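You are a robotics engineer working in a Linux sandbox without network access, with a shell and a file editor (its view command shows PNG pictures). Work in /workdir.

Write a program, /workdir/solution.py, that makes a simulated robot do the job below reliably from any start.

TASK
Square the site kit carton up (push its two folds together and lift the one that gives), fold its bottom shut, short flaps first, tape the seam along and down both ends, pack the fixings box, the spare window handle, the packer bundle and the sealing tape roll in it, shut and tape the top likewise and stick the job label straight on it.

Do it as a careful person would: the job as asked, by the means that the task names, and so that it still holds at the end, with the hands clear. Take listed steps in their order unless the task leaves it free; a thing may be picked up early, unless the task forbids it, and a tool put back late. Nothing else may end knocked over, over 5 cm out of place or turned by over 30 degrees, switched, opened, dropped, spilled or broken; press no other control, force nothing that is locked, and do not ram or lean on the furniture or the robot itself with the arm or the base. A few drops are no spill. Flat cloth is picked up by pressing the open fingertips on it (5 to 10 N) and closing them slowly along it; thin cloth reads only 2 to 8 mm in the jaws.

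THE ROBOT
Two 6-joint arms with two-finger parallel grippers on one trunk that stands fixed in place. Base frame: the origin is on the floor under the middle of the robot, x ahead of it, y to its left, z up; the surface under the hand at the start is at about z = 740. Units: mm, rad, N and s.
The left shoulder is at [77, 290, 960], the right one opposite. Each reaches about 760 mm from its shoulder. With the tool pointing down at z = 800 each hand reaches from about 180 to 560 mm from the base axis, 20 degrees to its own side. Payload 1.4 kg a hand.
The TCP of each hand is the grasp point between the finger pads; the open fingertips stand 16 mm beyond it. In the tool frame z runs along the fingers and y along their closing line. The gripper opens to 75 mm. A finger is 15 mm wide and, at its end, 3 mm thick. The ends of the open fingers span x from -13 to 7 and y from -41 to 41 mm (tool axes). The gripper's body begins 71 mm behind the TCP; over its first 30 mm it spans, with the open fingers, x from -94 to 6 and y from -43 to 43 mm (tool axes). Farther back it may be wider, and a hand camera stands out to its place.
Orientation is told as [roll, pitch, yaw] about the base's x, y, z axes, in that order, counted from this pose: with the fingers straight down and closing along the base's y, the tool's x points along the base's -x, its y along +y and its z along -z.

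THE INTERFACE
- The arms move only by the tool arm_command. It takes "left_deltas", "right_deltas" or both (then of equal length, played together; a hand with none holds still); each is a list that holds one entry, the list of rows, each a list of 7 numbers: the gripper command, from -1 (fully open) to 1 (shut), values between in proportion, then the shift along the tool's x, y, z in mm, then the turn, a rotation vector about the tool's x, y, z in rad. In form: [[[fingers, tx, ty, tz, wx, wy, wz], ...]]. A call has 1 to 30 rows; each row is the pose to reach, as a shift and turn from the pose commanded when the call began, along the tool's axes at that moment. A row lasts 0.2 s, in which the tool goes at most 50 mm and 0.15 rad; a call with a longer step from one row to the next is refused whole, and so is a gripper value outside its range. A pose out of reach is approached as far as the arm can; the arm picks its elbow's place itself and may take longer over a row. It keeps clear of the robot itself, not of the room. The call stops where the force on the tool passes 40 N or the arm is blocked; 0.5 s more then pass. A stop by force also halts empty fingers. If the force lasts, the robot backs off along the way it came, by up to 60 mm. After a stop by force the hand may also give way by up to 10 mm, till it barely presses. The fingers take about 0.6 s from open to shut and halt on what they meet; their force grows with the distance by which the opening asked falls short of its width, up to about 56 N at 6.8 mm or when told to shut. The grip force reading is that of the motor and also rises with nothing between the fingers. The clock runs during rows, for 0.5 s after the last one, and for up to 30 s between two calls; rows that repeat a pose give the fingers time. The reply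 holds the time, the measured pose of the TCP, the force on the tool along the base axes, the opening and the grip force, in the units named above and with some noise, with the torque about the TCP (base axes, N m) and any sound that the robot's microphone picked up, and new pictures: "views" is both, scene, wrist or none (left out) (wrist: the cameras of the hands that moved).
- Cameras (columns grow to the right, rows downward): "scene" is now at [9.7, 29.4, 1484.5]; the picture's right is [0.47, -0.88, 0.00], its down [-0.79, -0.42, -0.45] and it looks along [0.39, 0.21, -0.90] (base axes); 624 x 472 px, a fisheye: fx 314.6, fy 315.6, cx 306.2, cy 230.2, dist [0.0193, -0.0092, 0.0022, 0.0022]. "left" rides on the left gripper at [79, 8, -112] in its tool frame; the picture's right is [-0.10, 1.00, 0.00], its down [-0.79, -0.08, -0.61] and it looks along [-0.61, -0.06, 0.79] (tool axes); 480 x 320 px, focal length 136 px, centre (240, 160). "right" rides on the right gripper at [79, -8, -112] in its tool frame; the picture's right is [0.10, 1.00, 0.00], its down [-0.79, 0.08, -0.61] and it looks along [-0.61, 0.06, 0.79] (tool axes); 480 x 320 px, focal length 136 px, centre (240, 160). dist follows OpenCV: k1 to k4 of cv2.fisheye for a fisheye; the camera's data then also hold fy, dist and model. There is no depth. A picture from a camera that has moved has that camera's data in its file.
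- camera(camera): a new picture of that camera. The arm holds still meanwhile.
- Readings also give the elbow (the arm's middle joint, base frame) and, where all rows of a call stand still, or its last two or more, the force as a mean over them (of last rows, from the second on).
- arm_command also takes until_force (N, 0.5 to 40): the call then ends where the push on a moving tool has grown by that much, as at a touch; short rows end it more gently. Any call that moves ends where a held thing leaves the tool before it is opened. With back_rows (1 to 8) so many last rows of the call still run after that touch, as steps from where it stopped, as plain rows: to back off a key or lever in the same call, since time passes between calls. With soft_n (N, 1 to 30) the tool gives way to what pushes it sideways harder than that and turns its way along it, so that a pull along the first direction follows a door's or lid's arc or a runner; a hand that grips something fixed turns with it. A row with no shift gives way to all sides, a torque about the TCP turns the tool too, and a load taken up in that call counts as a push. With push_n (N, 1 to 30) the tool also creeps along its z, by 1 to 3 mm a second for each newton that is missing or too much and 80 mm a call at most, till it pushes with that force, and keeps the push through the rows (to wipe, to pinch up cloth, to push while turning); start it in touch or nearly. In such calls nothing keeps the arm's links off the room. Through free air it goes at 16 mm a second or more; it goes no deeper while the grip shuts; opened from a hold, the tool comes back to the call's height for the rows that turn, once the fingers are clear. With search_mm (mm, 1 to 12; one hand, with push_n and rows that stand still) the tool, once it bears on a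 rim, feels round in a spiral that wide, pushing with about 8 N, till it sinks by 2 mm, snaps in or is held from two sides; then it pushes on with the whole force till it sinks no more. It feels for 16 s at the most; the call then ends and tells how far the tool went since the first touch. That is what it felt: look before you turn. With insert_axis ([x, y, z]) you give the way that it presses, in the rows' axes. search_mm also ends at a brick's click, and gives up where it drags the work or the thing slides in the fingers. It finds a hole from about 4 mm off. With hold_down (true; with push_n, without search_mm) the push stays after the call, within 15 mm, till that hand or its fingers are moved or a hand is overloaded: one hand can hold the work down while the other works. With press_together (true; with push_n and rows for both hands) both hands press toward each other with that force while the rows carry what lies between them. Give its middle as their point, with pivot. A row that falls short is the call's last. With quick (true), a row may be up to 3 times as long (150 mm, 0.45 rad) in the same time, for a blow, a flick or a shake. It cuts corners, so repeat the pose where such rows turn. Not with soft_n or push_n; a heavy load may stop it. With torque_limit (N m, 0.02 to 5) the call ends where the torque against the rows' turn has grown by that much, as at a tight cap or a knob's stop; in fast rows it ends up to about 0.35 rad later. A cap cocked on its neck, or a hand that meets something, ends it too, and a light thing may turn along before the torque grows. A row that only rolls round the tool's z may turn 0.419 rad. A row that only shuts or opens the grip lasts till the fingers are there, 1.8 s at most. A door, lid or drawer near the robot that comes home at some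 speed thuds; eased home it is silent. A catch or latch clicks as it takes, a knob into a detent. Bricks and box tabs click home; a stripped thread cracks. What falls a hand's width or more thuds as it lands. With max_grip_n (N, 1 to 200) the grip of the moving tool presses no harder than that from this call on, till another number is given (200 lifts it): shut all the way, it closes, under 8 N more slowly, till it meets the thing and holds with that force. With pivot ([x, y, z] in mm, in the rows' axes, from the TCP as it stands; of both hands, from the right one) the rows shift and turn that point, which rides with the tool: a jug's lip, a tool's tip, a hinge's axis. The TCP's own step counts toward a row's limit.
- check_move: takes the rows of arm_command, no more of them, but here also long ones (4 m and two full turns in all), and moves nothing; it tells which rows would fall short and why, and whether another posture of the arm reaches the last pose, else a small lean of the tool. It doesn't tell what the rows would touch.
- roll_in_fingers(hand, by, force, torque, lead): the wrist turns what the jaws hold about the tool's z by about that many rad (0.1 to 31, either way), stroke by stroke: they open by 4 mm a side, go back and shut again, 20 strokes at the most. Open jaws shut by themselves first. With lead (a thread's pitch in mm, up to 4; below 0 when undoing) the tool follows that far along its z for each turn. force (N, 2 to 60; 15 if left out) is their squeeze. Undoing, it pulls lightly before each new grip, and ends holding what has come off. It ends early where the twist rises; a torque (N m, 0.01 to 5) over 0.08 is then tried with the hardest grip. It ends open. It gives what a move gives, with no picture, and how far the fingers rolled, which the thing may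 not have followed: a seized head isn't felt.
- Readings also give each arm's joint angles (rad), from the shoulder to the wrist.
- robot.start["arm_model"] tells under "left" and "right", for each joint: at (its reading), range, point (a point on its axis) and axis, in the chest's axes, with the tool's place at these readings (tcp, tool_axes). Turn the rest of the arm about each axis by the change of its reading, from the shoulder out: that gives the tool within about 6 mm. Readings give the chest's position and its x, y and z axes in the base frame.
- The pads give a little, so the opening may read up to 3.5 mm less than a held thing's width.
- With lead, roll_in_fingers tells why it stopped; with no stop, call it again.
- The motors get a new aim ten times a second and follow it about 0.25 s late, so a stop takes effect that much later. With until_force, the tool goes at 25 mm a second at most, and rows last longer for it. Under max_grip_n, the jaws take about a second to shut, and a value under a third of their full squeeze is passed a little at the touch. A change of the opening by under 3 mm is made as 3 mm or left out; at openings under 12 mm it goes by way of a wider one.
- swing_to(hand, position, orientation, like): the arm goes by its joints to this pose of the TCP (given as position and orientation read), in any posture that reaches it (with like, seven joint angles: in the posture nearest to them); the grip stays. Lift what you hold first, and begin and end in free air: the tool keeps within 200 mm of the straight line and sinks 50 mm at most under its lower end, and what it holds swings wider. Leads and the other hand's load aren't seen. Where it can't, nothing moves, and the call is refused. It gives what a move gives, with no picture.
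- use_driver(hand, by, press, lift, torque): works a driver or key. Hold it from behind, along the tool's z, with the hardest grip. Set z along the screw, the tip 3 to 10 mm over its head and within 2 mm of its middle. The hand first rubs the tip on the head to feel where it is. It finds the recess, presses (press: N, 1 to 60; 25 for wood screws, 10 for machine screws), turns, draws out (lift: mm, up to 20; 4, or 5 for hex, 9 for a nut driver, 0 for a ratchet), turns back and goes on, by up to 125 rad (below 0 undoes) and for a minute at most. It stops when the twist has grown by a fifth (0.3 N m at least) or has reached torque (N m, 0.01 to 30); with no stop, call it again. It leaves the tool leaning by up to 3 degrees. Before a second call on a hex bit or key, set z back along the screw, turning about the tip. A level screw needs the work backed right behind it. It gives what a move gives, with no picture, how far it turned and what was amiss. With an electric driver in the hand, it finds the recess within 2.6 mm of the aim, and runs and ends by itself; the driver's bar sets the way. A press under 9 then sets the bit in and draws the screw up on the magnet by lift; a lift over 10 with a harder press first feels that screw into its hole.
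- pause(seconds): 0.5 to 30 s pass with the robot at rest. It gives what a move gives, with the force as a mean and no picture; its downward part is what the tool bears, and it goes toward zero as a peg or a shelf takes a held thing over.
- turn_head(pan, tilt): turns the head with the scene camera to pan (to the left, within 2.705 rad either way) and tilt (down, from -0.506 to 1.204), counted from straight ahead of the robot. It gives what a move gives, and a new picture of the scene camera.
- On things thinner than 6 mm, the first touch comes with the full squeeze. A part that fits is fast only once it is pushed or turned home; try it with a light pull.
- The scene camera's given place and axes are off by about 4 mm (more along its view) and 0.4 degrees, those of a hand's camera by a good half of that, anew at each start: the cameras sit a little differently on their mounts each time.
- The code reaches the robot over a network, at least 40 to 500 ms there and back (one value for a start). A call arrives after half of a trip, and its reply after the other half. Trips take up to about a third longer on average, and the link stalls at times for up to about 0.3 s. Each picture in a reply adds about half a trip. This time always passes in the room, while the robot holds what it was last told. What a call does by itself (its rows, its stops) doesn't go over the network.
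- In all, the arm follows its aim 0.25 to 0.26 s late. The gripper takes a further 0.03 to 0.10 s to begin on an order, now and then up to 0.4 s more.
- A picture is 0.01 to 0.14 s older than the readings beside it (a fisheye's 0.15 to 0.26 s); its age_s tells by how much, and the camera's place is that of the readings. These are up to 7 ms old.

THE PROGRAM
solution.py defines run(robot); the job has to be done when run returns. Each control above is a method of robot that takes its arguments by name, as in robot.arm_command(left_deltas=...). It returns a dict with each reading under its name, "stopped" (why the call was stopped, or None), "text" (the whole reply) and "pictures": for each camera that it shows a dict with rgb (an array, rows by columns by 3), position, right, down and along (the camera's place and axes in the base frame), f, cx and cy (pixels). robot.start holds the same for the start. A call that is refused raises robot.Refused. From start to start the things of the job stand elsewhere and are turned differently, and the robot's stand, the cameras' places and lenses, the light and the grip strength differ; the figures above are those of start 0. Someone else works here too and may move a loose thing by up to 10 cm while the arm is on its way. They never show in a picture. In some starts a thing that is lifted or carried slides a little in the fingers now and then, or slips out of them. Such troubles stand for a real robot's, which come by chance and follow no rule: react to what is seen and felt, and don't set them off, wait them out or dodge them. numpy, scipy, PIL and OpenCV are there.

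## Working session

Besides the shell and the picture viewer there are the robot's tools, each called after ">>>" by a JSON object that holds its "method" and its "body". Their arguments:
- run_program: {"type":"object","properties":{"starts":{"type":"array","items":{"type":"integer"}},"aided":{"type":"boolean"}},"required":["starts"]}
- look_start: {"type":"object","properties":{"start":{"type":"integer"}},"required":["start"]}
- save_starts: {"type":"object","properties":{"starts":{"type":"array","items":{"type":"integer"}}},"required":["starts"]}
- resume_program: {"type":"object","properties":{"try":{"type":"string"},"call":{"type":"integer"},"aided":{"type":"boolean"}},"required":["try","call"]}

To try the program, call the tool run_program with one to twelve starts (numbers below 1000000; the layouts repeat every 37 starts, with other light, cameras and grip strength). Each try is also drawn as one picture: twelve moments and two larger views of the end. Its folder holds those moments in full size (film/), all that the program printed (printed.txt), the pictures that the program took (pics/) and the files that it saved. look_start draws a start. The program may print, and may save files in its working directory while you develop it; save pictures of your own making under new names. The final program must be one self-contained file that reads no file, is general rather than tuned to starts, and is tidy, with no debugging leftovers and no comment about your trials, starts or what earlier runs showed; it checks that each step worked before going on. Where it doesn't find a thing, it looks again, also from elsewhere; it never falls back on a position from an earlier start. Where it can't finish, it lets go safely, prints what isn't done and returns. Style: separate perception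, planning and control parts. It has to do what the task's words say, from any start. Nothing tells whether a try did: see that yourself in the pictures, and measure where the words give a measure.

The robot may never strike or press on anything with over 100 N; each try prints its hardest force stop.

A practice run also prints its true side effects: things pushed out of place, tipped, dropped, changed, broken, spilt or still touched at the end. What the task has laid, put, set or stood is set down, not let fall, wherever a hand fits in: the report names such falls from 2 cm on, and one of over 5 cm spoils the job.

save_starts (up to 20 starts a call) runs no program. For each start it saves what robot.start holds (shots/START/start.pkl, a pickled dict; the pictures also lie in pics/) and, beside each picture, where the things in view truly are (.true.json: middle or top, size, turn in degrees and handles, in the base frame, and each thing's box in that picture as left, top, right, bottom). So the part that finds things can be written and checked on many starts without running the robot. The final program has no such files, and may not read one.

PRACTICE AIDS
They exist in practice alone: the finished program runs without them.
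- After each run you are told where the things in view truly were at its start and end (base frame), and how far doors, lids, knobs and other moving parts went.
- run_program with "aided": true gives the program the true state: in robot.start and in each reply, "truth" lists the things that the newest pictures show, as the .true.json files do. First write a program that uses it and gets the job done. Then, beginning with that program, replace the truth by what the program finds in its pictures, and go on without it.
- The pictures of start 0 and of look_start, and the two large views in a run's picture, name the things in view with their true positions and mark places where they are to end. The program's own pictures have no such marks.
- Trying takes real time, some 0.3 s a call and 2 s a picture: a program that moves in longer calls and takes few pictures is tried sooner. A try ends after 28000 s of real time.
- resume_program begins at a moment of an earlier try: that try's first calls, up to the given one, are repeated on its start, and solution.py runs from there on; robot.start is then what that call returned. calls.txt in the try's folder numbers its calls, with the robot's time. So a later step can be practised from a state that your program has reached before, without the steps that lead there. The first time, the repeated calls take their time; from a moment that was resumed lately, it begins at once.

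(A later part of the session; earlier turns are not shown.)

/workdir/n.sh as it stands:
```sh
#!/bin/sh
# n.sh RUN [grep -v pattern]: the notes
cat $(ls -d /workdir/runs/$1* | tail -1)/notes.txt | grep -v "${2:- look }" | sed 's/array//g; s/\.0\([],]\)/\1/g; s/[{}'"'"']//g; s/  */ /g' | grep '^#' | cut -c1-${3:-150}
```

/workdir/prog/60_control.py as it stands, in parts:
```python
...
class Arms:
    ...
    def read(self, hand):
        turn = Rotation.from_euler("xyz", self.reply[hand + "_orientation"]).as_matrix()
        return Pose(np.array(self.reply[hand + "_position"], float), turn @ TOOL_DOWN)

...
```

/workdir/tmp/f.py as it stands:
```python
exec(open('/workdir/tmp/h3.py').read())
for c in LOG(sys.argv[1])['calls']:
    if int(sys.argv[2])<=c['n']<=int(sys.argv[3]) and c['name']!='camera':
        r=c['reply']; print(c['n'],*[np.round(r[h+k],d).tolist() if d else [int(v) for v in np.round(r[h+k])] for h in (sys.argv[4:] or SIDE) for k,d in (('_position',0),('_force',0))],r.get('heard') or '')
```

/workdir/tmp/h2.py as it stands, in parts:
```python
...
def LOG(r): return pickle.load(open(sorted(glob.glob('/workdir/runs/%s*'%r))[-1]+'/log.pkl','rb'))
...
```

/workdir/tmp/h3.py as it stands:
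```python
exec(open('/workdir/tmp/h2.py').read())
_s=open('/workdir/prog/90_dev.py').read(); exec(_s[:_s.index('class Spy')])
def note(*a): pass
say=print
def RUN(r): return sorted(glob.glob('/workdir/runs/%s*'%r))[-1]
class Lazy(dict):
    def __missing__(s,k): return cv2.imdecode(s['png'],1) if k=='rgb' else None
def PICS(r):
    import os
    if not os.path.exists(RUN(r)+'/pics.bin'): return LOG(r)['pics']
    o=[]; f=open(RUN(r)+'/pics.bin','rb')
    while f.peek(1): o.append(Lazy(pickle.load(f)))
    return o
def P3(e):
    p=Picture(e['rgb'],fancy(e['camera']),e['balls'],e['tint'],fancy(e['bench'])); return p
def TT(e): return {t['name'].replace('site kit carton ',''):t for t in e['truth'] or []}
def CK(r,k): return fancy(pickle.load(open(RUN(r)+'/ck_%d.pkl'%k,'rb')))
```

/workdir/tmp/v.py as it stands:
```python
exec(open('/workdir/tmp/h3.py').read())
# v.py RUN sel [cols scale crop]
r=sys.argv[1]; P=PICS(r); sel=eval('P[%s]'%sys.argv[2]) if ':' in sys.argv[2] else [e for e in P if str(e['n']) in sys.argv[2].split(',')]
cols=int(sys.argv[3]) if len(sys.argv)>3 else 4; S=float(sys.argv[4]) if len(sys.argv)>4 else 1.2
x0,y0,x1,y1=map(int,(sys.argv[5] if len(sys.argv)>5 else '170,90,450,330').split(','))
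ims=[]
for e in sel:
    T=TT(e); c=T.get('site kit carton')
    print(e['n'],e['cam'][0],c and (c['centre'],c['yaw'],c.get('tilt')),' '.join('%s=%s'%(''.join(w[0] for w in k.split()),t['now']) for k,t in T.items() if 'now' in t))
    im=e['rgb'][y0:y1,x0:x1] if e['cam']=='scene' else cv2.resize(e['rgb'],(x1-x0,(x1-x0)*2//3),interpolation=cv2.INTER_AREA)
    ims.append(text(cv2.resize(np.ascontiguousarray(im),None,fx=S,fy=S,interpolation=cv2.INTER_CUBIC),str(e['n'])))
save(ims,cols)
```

```bash
cd /workdir; ./n.sh 088_start503 'find\|follow\|bend\|tape \[' 200 | grep -n 'pack\|TROUBLE\|caught\|set ' | cut -c1-330 | tail -42
```

```text
22:#145 set 15.60 [-5.6 1.5 -0.3]
23:#149 look [(leaf, [883, -371, 6]), (cart, [440, -269, -71]), (tape, [583, -698, 24]), (labe, [670, -55, 9]), (fixi, [381, 284, -1]), (pack, [505, 297, -0]), (seal, [393, 198, -8]), (wind, [511, 233, -
25:#150 look [(leaf, [883, -371, 6]), (cart, [440, -269, -71]), (tape, [583, -699, 24]), (labe, [670, -55, 9]), (fixi, [381, 284, -1]), (pack, [505, 297, -0]), (seal, [393, 198, -8]), (wind, [510, 233, -
27:#168 look [(leaf, [883, -371, 6]), (cart, [421, -230, -77]), (tape, [583, -699, 24]), (labe, [670, -55, 9]), (fixi, [381, 284, -1]), (pack, [505, 297, -0]), (seal, [393, 198, -8]), (wind, [509, 233, -
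33:#185 look [(leaf, [883, -371, 6]), (cart, [415, -190, -76]), (tape, [583, -698, 24]), (labe, [670, -55, 9]), (fixi, [381, 284, -1]), (pack, [505, 297, -0]), (seal, [394, 198, -8]), (wind, [509, 233, -
35:#186 look [(leaf, [883, -371, 6]), (cart, [415, -191, -76]), (tape, [583, -698, 24]), (labe, [669, -55, 9]), (fixi, [381, 284, -1]), (pack, [505, 297, -0]), (seal, [394, 198, -8]), (wind, [509, 233, -
41:#209 look [(leaf, [883, -371, 6]), (cart, [414, -16, -90]), (tape, [583, -698, 24]), (labe, [671, -56, 9]), (fixi, [381, 284, -1]), (pack, [505, 297, -0]), (seal, [393, 198, -8]), (wind, [509, 233, -7
43:#210 look [(leaf, [883, -371, 6]), (cart, [414, -15, -90]), (tape, [583, -698, 24]), (labe, [670, -56, 9]), (fixi, [381, 284, -1]), (pack, [505, 297, -0]), (seal, [393, 198, -8]), (wind, [509, 233, -7
46:#238 look [(leaf, [883, -371, 6]), (cart, [414, -17, -90]), (tape, [583, -698, 24]), (labe, [671, -56, 9]), (fixi, [381, 284, -1]), (pack, [505, 297, -0]), (seal, [393, 198, -8]), (wind, [509, 233, -6
47:#239 look [(leaf, [883, -371, 6]), (cart, [414, -17, -90]), (tape, [583, -699, 24]), (labe, [670, -56, 9]), (fixi, [381, 284, -1]), (pack, [505, 297, -0]), (seal, [393, 198, -8]), (wind, [509, 233, -6
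51:#256 look [(leaf, [883, -371, 6]), (cart, [415, -41, -19]), (tape, [583, -699, 24]), (labe, [670, -56, 9]), (fixi, [381, 284, -1]), (pack, [505, 297, -0]), (seal, [394, 198, -8]), (wind, [509, 233, -6
54:#274 look [(leaf, [883, -371, 6]), (cart, [412, -46, -19]), (tape, [583, -698, 24]), (labe, [670, -55, 9]), (fixi, [381, 284, -1]), (pack, [505, 297, -0]), (seal, [394, 198, -8]), (wind, [510, 233, -6
57:#294 look [(leaf, [883, -371, 6]), (cart, [410, -45, -19]), (tape, [583, -698, 24]), (labe, [670, -55, 9]), (fixi, [381, 284, -1]), (pack, [505, 297, -0]), (seal, [394, 198, -8]), (wind, [509, 233, -7
60:#315 look [(leaf, [883, -371, 6]), (cart, [405, -43, -18]), (tape, [583, -699, 24]), (labe, [670, -56, 9]), (fixi, [381, 284, -1]), (pack, [505, 297, -0]), (seal, [393, 198, -8]), (wind, [509, 233, -6
62:#317 look [(leaf, [883, -371, 6]), (cart, [404, -42, -18]), (tape, [583, -698, 24]), (labe, [670, -56, 9]), (fixi, [381, 284, -1]), (pack, [505, 297, -0]), (seal, [393, 198, -8]), (wind, [509, 233, -7
65:#338 look [(leaf, [883, -371, 6]), (cart, [404, -42, -18]), (tape, [391, -664, 28]), (labe, [670, -56, 9]), (fixi, [381, 284, -1]), (pack, [505, 297, -0]), (seal, [393, 198, -8]), (wind, [509, 233, -6
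66:#339 look [(leaf, [883, -371, 6]), (cart, [404, -42, -18]), (tape, [391, -665, 28]), (labe, [669, -56, 9]), (fixi, [381, 284, -1]), (pack, [505, 297, -0]), (seal, [393, 198, -8]), (wind, [509, 233, -6
74:#478 set 21.80 [-7.5 -1. 0.9]
75:#482 look [(leaf, [883, -371, 6]), (cart, [410, -48, -15]), (labe, [670, -55, 9]), (fixi, [381, 284, -1]), (pack, [505, 297, -0]), (seal, [393, 198, -8]), (wind, [510, 233, -7]), (tape, [386, -664, 31
78:#484 look [(leaf, [883, -371, 6]), (cart, [413, -49, -15]), (labe, [670, -55, 9]), (fixi, [381, 284, -1]), (pack, [505, 297, -0]), (seal, [394, 198, -8]), (wind, [509, 233, -7]), (tape, [384, -664, 31
84:#496 look [(leaf, [883, -371, 6]), (cart, [440, -61, -12]), (labe, [670, -56, 9]), (fixi, [381, 284, -1]), (pack, [505, 297, -0]), (seal, [394, 198, -8]), (wind, [509, 233, -6]), (tape, [384, -664, 31
90:#507 look [(leaf, [883, -371, 6]), (cart, [435, -42, -13]), (labe, [671, -56, 9]), (fixi, [381, 284, -1]), (pack, [505, 297, -0]), (seal, [393, 198, -8]), (wind, [509, 233, -6]), (tape, [384, -665, 31
96:#518 look [(leaf, [883, -371, 6]), (cart, [410, -38, -19]), (labe, [670, -55, 9]), (fixi, [381, 284, -1]), (pack, [505, 297, -0]), (seal, [394, 198, -8]), (wind, [509, 233, -6]), (tape, [384, -664, 31
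98:#519 look [(leaf, [883, -371, 6]), (cart, [410, -38, -19]), (labe, [670, -55, 9]), (fixi, [381, 284, -1]), (pack, [505, 297, -0]), (seal, [393, 198, -8]), (wind, [510, 233, -6]), (tape, [384, -664, 31
104:#530 look [(leaf, [883, -371, 6]), (cart, [389, -21, -19]), (labe, [670, -55, 9]), (fixi, [381, 284, -1]), (pack, [505, 297, -0]), (seal, [393, 198, -8]), (wind, [510, 233, -6]), (tape, [384, -664, 31
105:#531 look [(leaf, [883, -371, 6]), (cart, [390, -21, -19]), (labe, [670, -55, 9]), (fixi, [381, 284, -1]), (pack, [505, 297, -0]), (seal, [393, 198, -8]), (wind, [510, 233, -6]), (tape, [384, -664, 31
109:#553 set 49.30 [-3.1 1.4 3. ]
110:#555 == 8 pack the fixings box cpu 6.35 clock 1325.60
111:#558 look [(leaf, [883, -371, 6]), (cart, [390, -21, -19]), (labe, [670, -55, 9]), (pack, [502, 299, -0]), (seal, [393, 198, -8]), (wind, [510, 233, -6]), (tape, [384, -664, 31])]
112:#559 look [(leaf, [883, -371, 6]), (cart, [390, -21, -19]), (labe, [670, -55, 9]), (pack, [502, 299, -0]), (seal, [393, 197, -8]), (wind, [510, 233, -6]), (tape, [384, -664, 31])]
116:#581 set 15.50 [-0.6 2.1 2.4]
117:#583 == 9 pack the window handle cpu 0.92 clock 1388.20
118:#585 look [(leaf, [883, -371, 6]), (cart, [390, -23, -20]), (labe, [669, -55, 9]), (pack, [502, 299, -0]), (seal, [393, 198, -8]), (tape, [384, -664, 31])]
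119:#586 look [(leaf, [883, -371, 6]), (cart, [389, -23, -20]), (labe, [669, -55, 9]), (pack, [502, 299, -0]), (seal, [394, 197, -8]), (tape, [385, -664, 31])]
120:#589 confirm packer bundle left [-5.1 -2.1 -0.1] 0.88 57
121:#596 grip packer bundle 28.10 [-0.1 -0.5 -0.8]
123:#608 caught [ 4.3 -3.8 15.8]
124:#617 set 28.10 [-3.1 -4.2 13.6]
125:#619 == 10 pack the packer bundle cpu 0.91 clock 1467.60
131:#645 set 53.00 [-0.4 0.6 -0.4]
132:#647 == 11 pack the sealing tape roll cpu 0.96 clock 1524.80
170:#928 set 21.80 [-5.1 1.1 0.4]
```

```bash
cd /workdir; python3 tmp/f.py 088_start503 600 626 left; python3 tmp/v.py 088_start503 586,600,601,622,623,650 3 2 130,90,450,340 | cut -c1-50; python3 - <<'EOF'
exec(open('/workdir/tmp/h3.py').read())
print([(e['n'],e['cam']) for e in PICS('088_start503') if 580<e['n']<700])
for c in LOG('088_start503')['calls']:
    if 604<=c['n']<=622: print(c['n'],c['name'],c['stack'][1:4],c['reply']['left_opening'],c['reply']['left_gripper_force'],c['reply'].get('heard'))
EOF
```

```text
601 [461, -13, 968] [1, 0, 0] 
602 [462, -14, 967] [0, -1, 1] 
603 [462, -14, 967] [-2, 0, 1] 
604 [466, -21, 799] [0, 0, 0] 
605 [466, -20, 799] [1, -1, 3] 
606 [468, -20, 797] [0, -1, 4] 
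607 [468, -20, 795] [0, 0, 7] 
608 [468, -20, 793] [2, -1, 9] 
609 [446, 0, 910] [0, 1, -2] 
610 [451, -3, 953] [1, -2, 0] 
611 [457, -9, 972] [-1, 2, -1] 
612 [459, -13, 968] [-2, 3, -2] 
613 [461, -19, 796] [-1, 0, 2] 
614 [461, -19, 796] [-1, 0, 1] 
615 [461, -20, 793] [-4, 1, 8] 
616 [461, -20, 792] [-4, 2, 10] 
617 [460, -20, 791] [-4, 2, 12] 
618 [459, -16, 779] [-2, 0, 6] 
619 [461, -15, 949] [-2, 2, -3] 
620 [149, 582, 1008] [2, 3, 1] 
621 [122, 577, 1010] [0, 2, 1] 
624 [122, 576, 1010] [2, 2, 1] thud
625 [398, 196, 826] [2, -1, -1] 
586 s None 
600 s None 
622 s None 
623 s None 
650 s None 
[(585, 'scene'), (586, 'scene'), (589, 'left'), (600, 'scene'), (622, 'scene'), (623, 'scene'), (626, 'left'), (639, 'scene'), (650, 'scene'), (654, 'scene'), (663, 'scene'), (667, 'scene'), (671, 'scene'), (675, 'scene'), (679, 'scene'), (683, 'scene'), (687, 'scene'), (691, 'scene'), (695, 'scene'), (699, 'scene')]
604 arm_command ['move:2088', 'settle:2098', 'lower:2279'] 28.1 25.0 None
605 arm_command ['move:2088', 'settle:2098', 'lower:2279'] 28.1 25.3 None
606 arm_command ['move:2088', 'settle:2098', 'lower:2282'] 28.1 24.9 None
607 arm_command ['move:2088', 'settle:2098', 'lower:2282'] 28.1 25.6 None
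608 arm_command ['move:2088', 'settle:2098', 'lower:2282'] 28.2 25.6 None
609 arm_command ['move:2088', 'settle:2098', 'lower:2277'] 28.1 25.6 None
610 arm_command ['move:2088', 'settle:2098', 'lower:2277'] 28.1 24.9 None
611 arm_command ['move:2088', 'settle:2098', 'lower:2277'] 28.1 25.2 None
612 arm_command ['move:2088', 'settle:2098', 'lower:2277'] 28.1 25.3 None
613 arm_command ['move:2088', 'settle:2098', 'lower:2279'] 28.1 25.0 None
614 arm_command ['move:2088', 'settle:2098', 'lower:2279'] 28.1 25.3 None
615 arm_command ['move:2088', 'settle:2098', 'lower:2282'] 28.1 25.7 None
616 arm_command ['move:2088', 'settle:2098', 'lower:2282'] 28.1 24.9 None
617 arm_command ['move:2088', 'settle:2098', 'lower:2282'] 28.1 25.1 None
618 arm_command ['fingers:2137', 'set_down:2300', 'pack:2973'] 37.4 6.7 None
619 arm_command ['move:2088', 'set_down:2302', 'pack:2973'] 37.1 5.2 None
620 arm_command ['move:2088', 'travel:2156', 'rest:2173'] 37.1 5.2 None
621 arm_command ['move:2088', 'travel:2156', 'rest:2173'] 37.1 5.0 None
```

View /workdir/tmp/m.png

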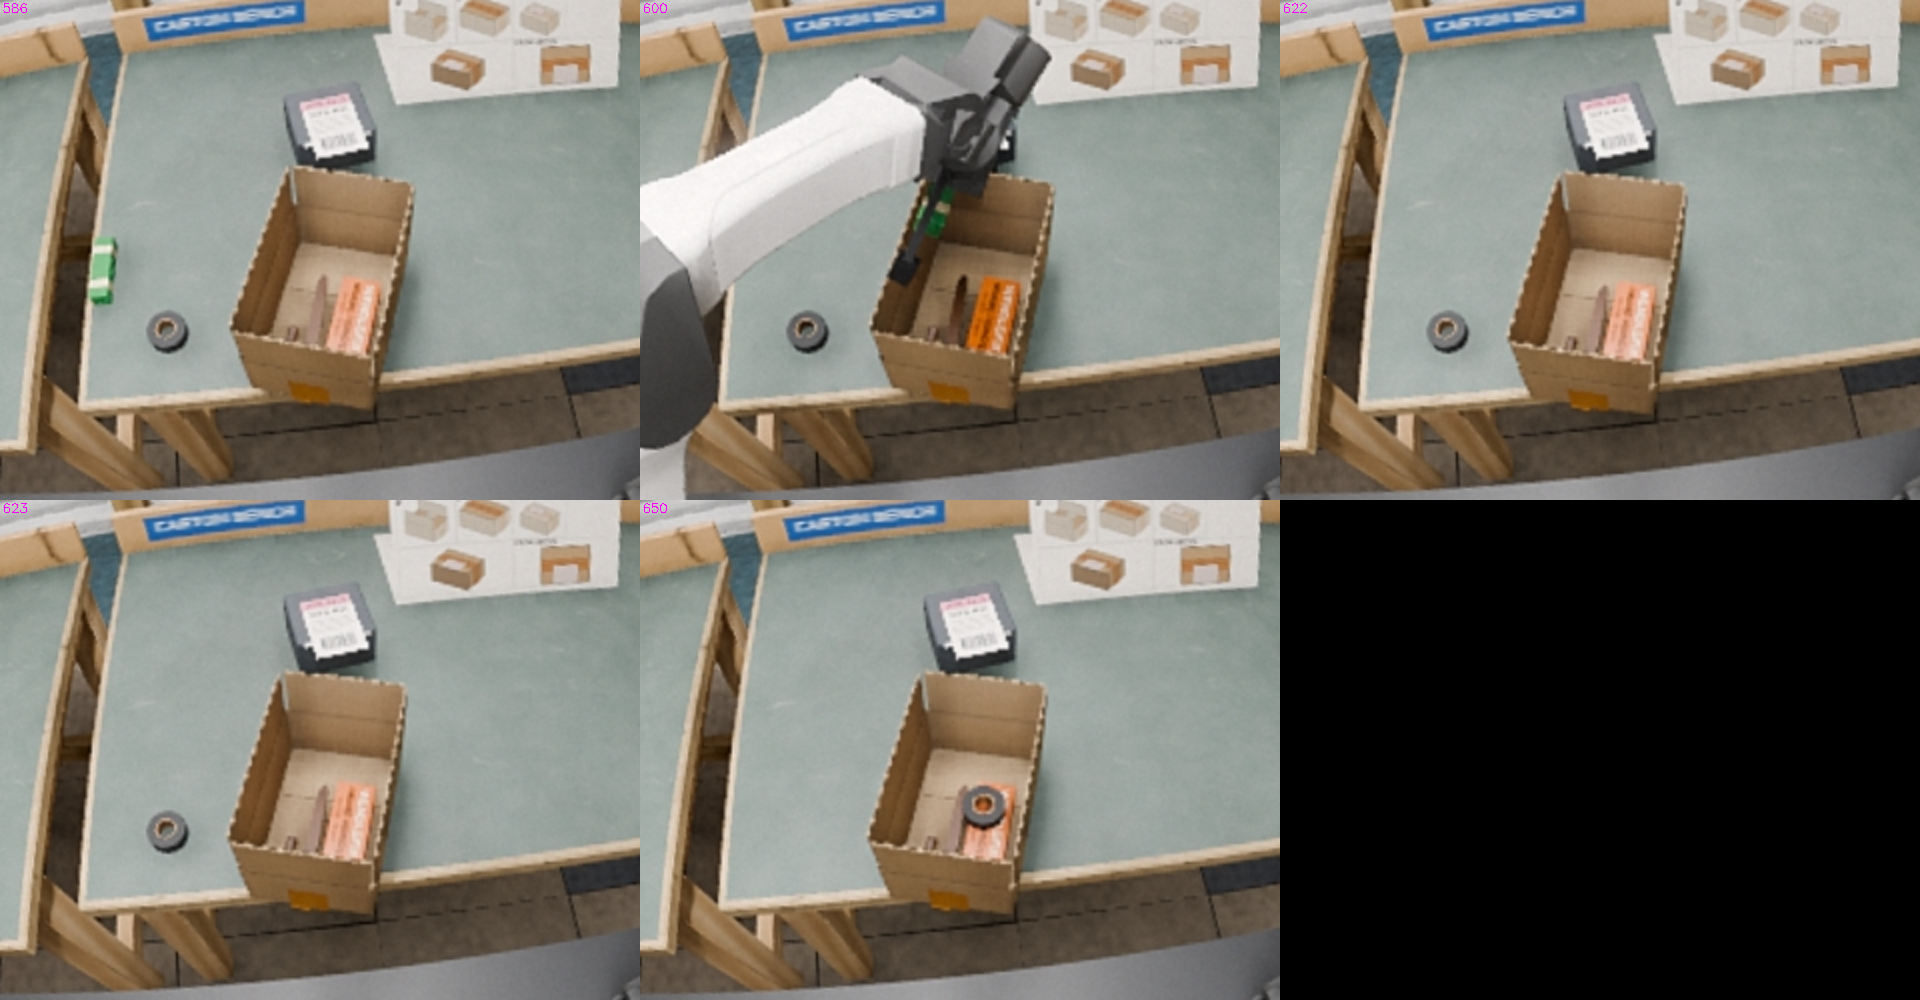

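```bash
cd /workdir && ls prog && wc -l prog/* && ls runs | tail -30
```

```text
00_head.py
10_geometry.py
20_arm.py
30_things.py
40_camera.py
45_moves.py
50_plan.py
60_control.py
65_skills.py
70_job.py
90_dev.py
95_exp.py
    36 prog/00_head.py
   158 prog/10_geometry.py
   156 prog/20_arm.py
   170 prog/30_things.py
   433 prog/40_camera.py
   363 prog/45_moves.py
   646 prog/50_plan.py
   263 prog/60_control.py
   365 prog/65_skills.py
   499 prog/70_job.py
    64 prog/90_dev.py
    33 prog/95_exp.py
  3186 total
084_start436
084_start438
084_start439
084_start442
085_start411
086_start415
087_start445
087_start449
087_start452
087_start453
087_start456
087_start458
087_start463
087_start464
087_start470
087_start471
087_start473
087_start480
088_start445
088_start452
088_start481
088_start483
088_start484
088_start487
088_start488
088_start490
088_start491
088_start492
088_start494
088_start503
```

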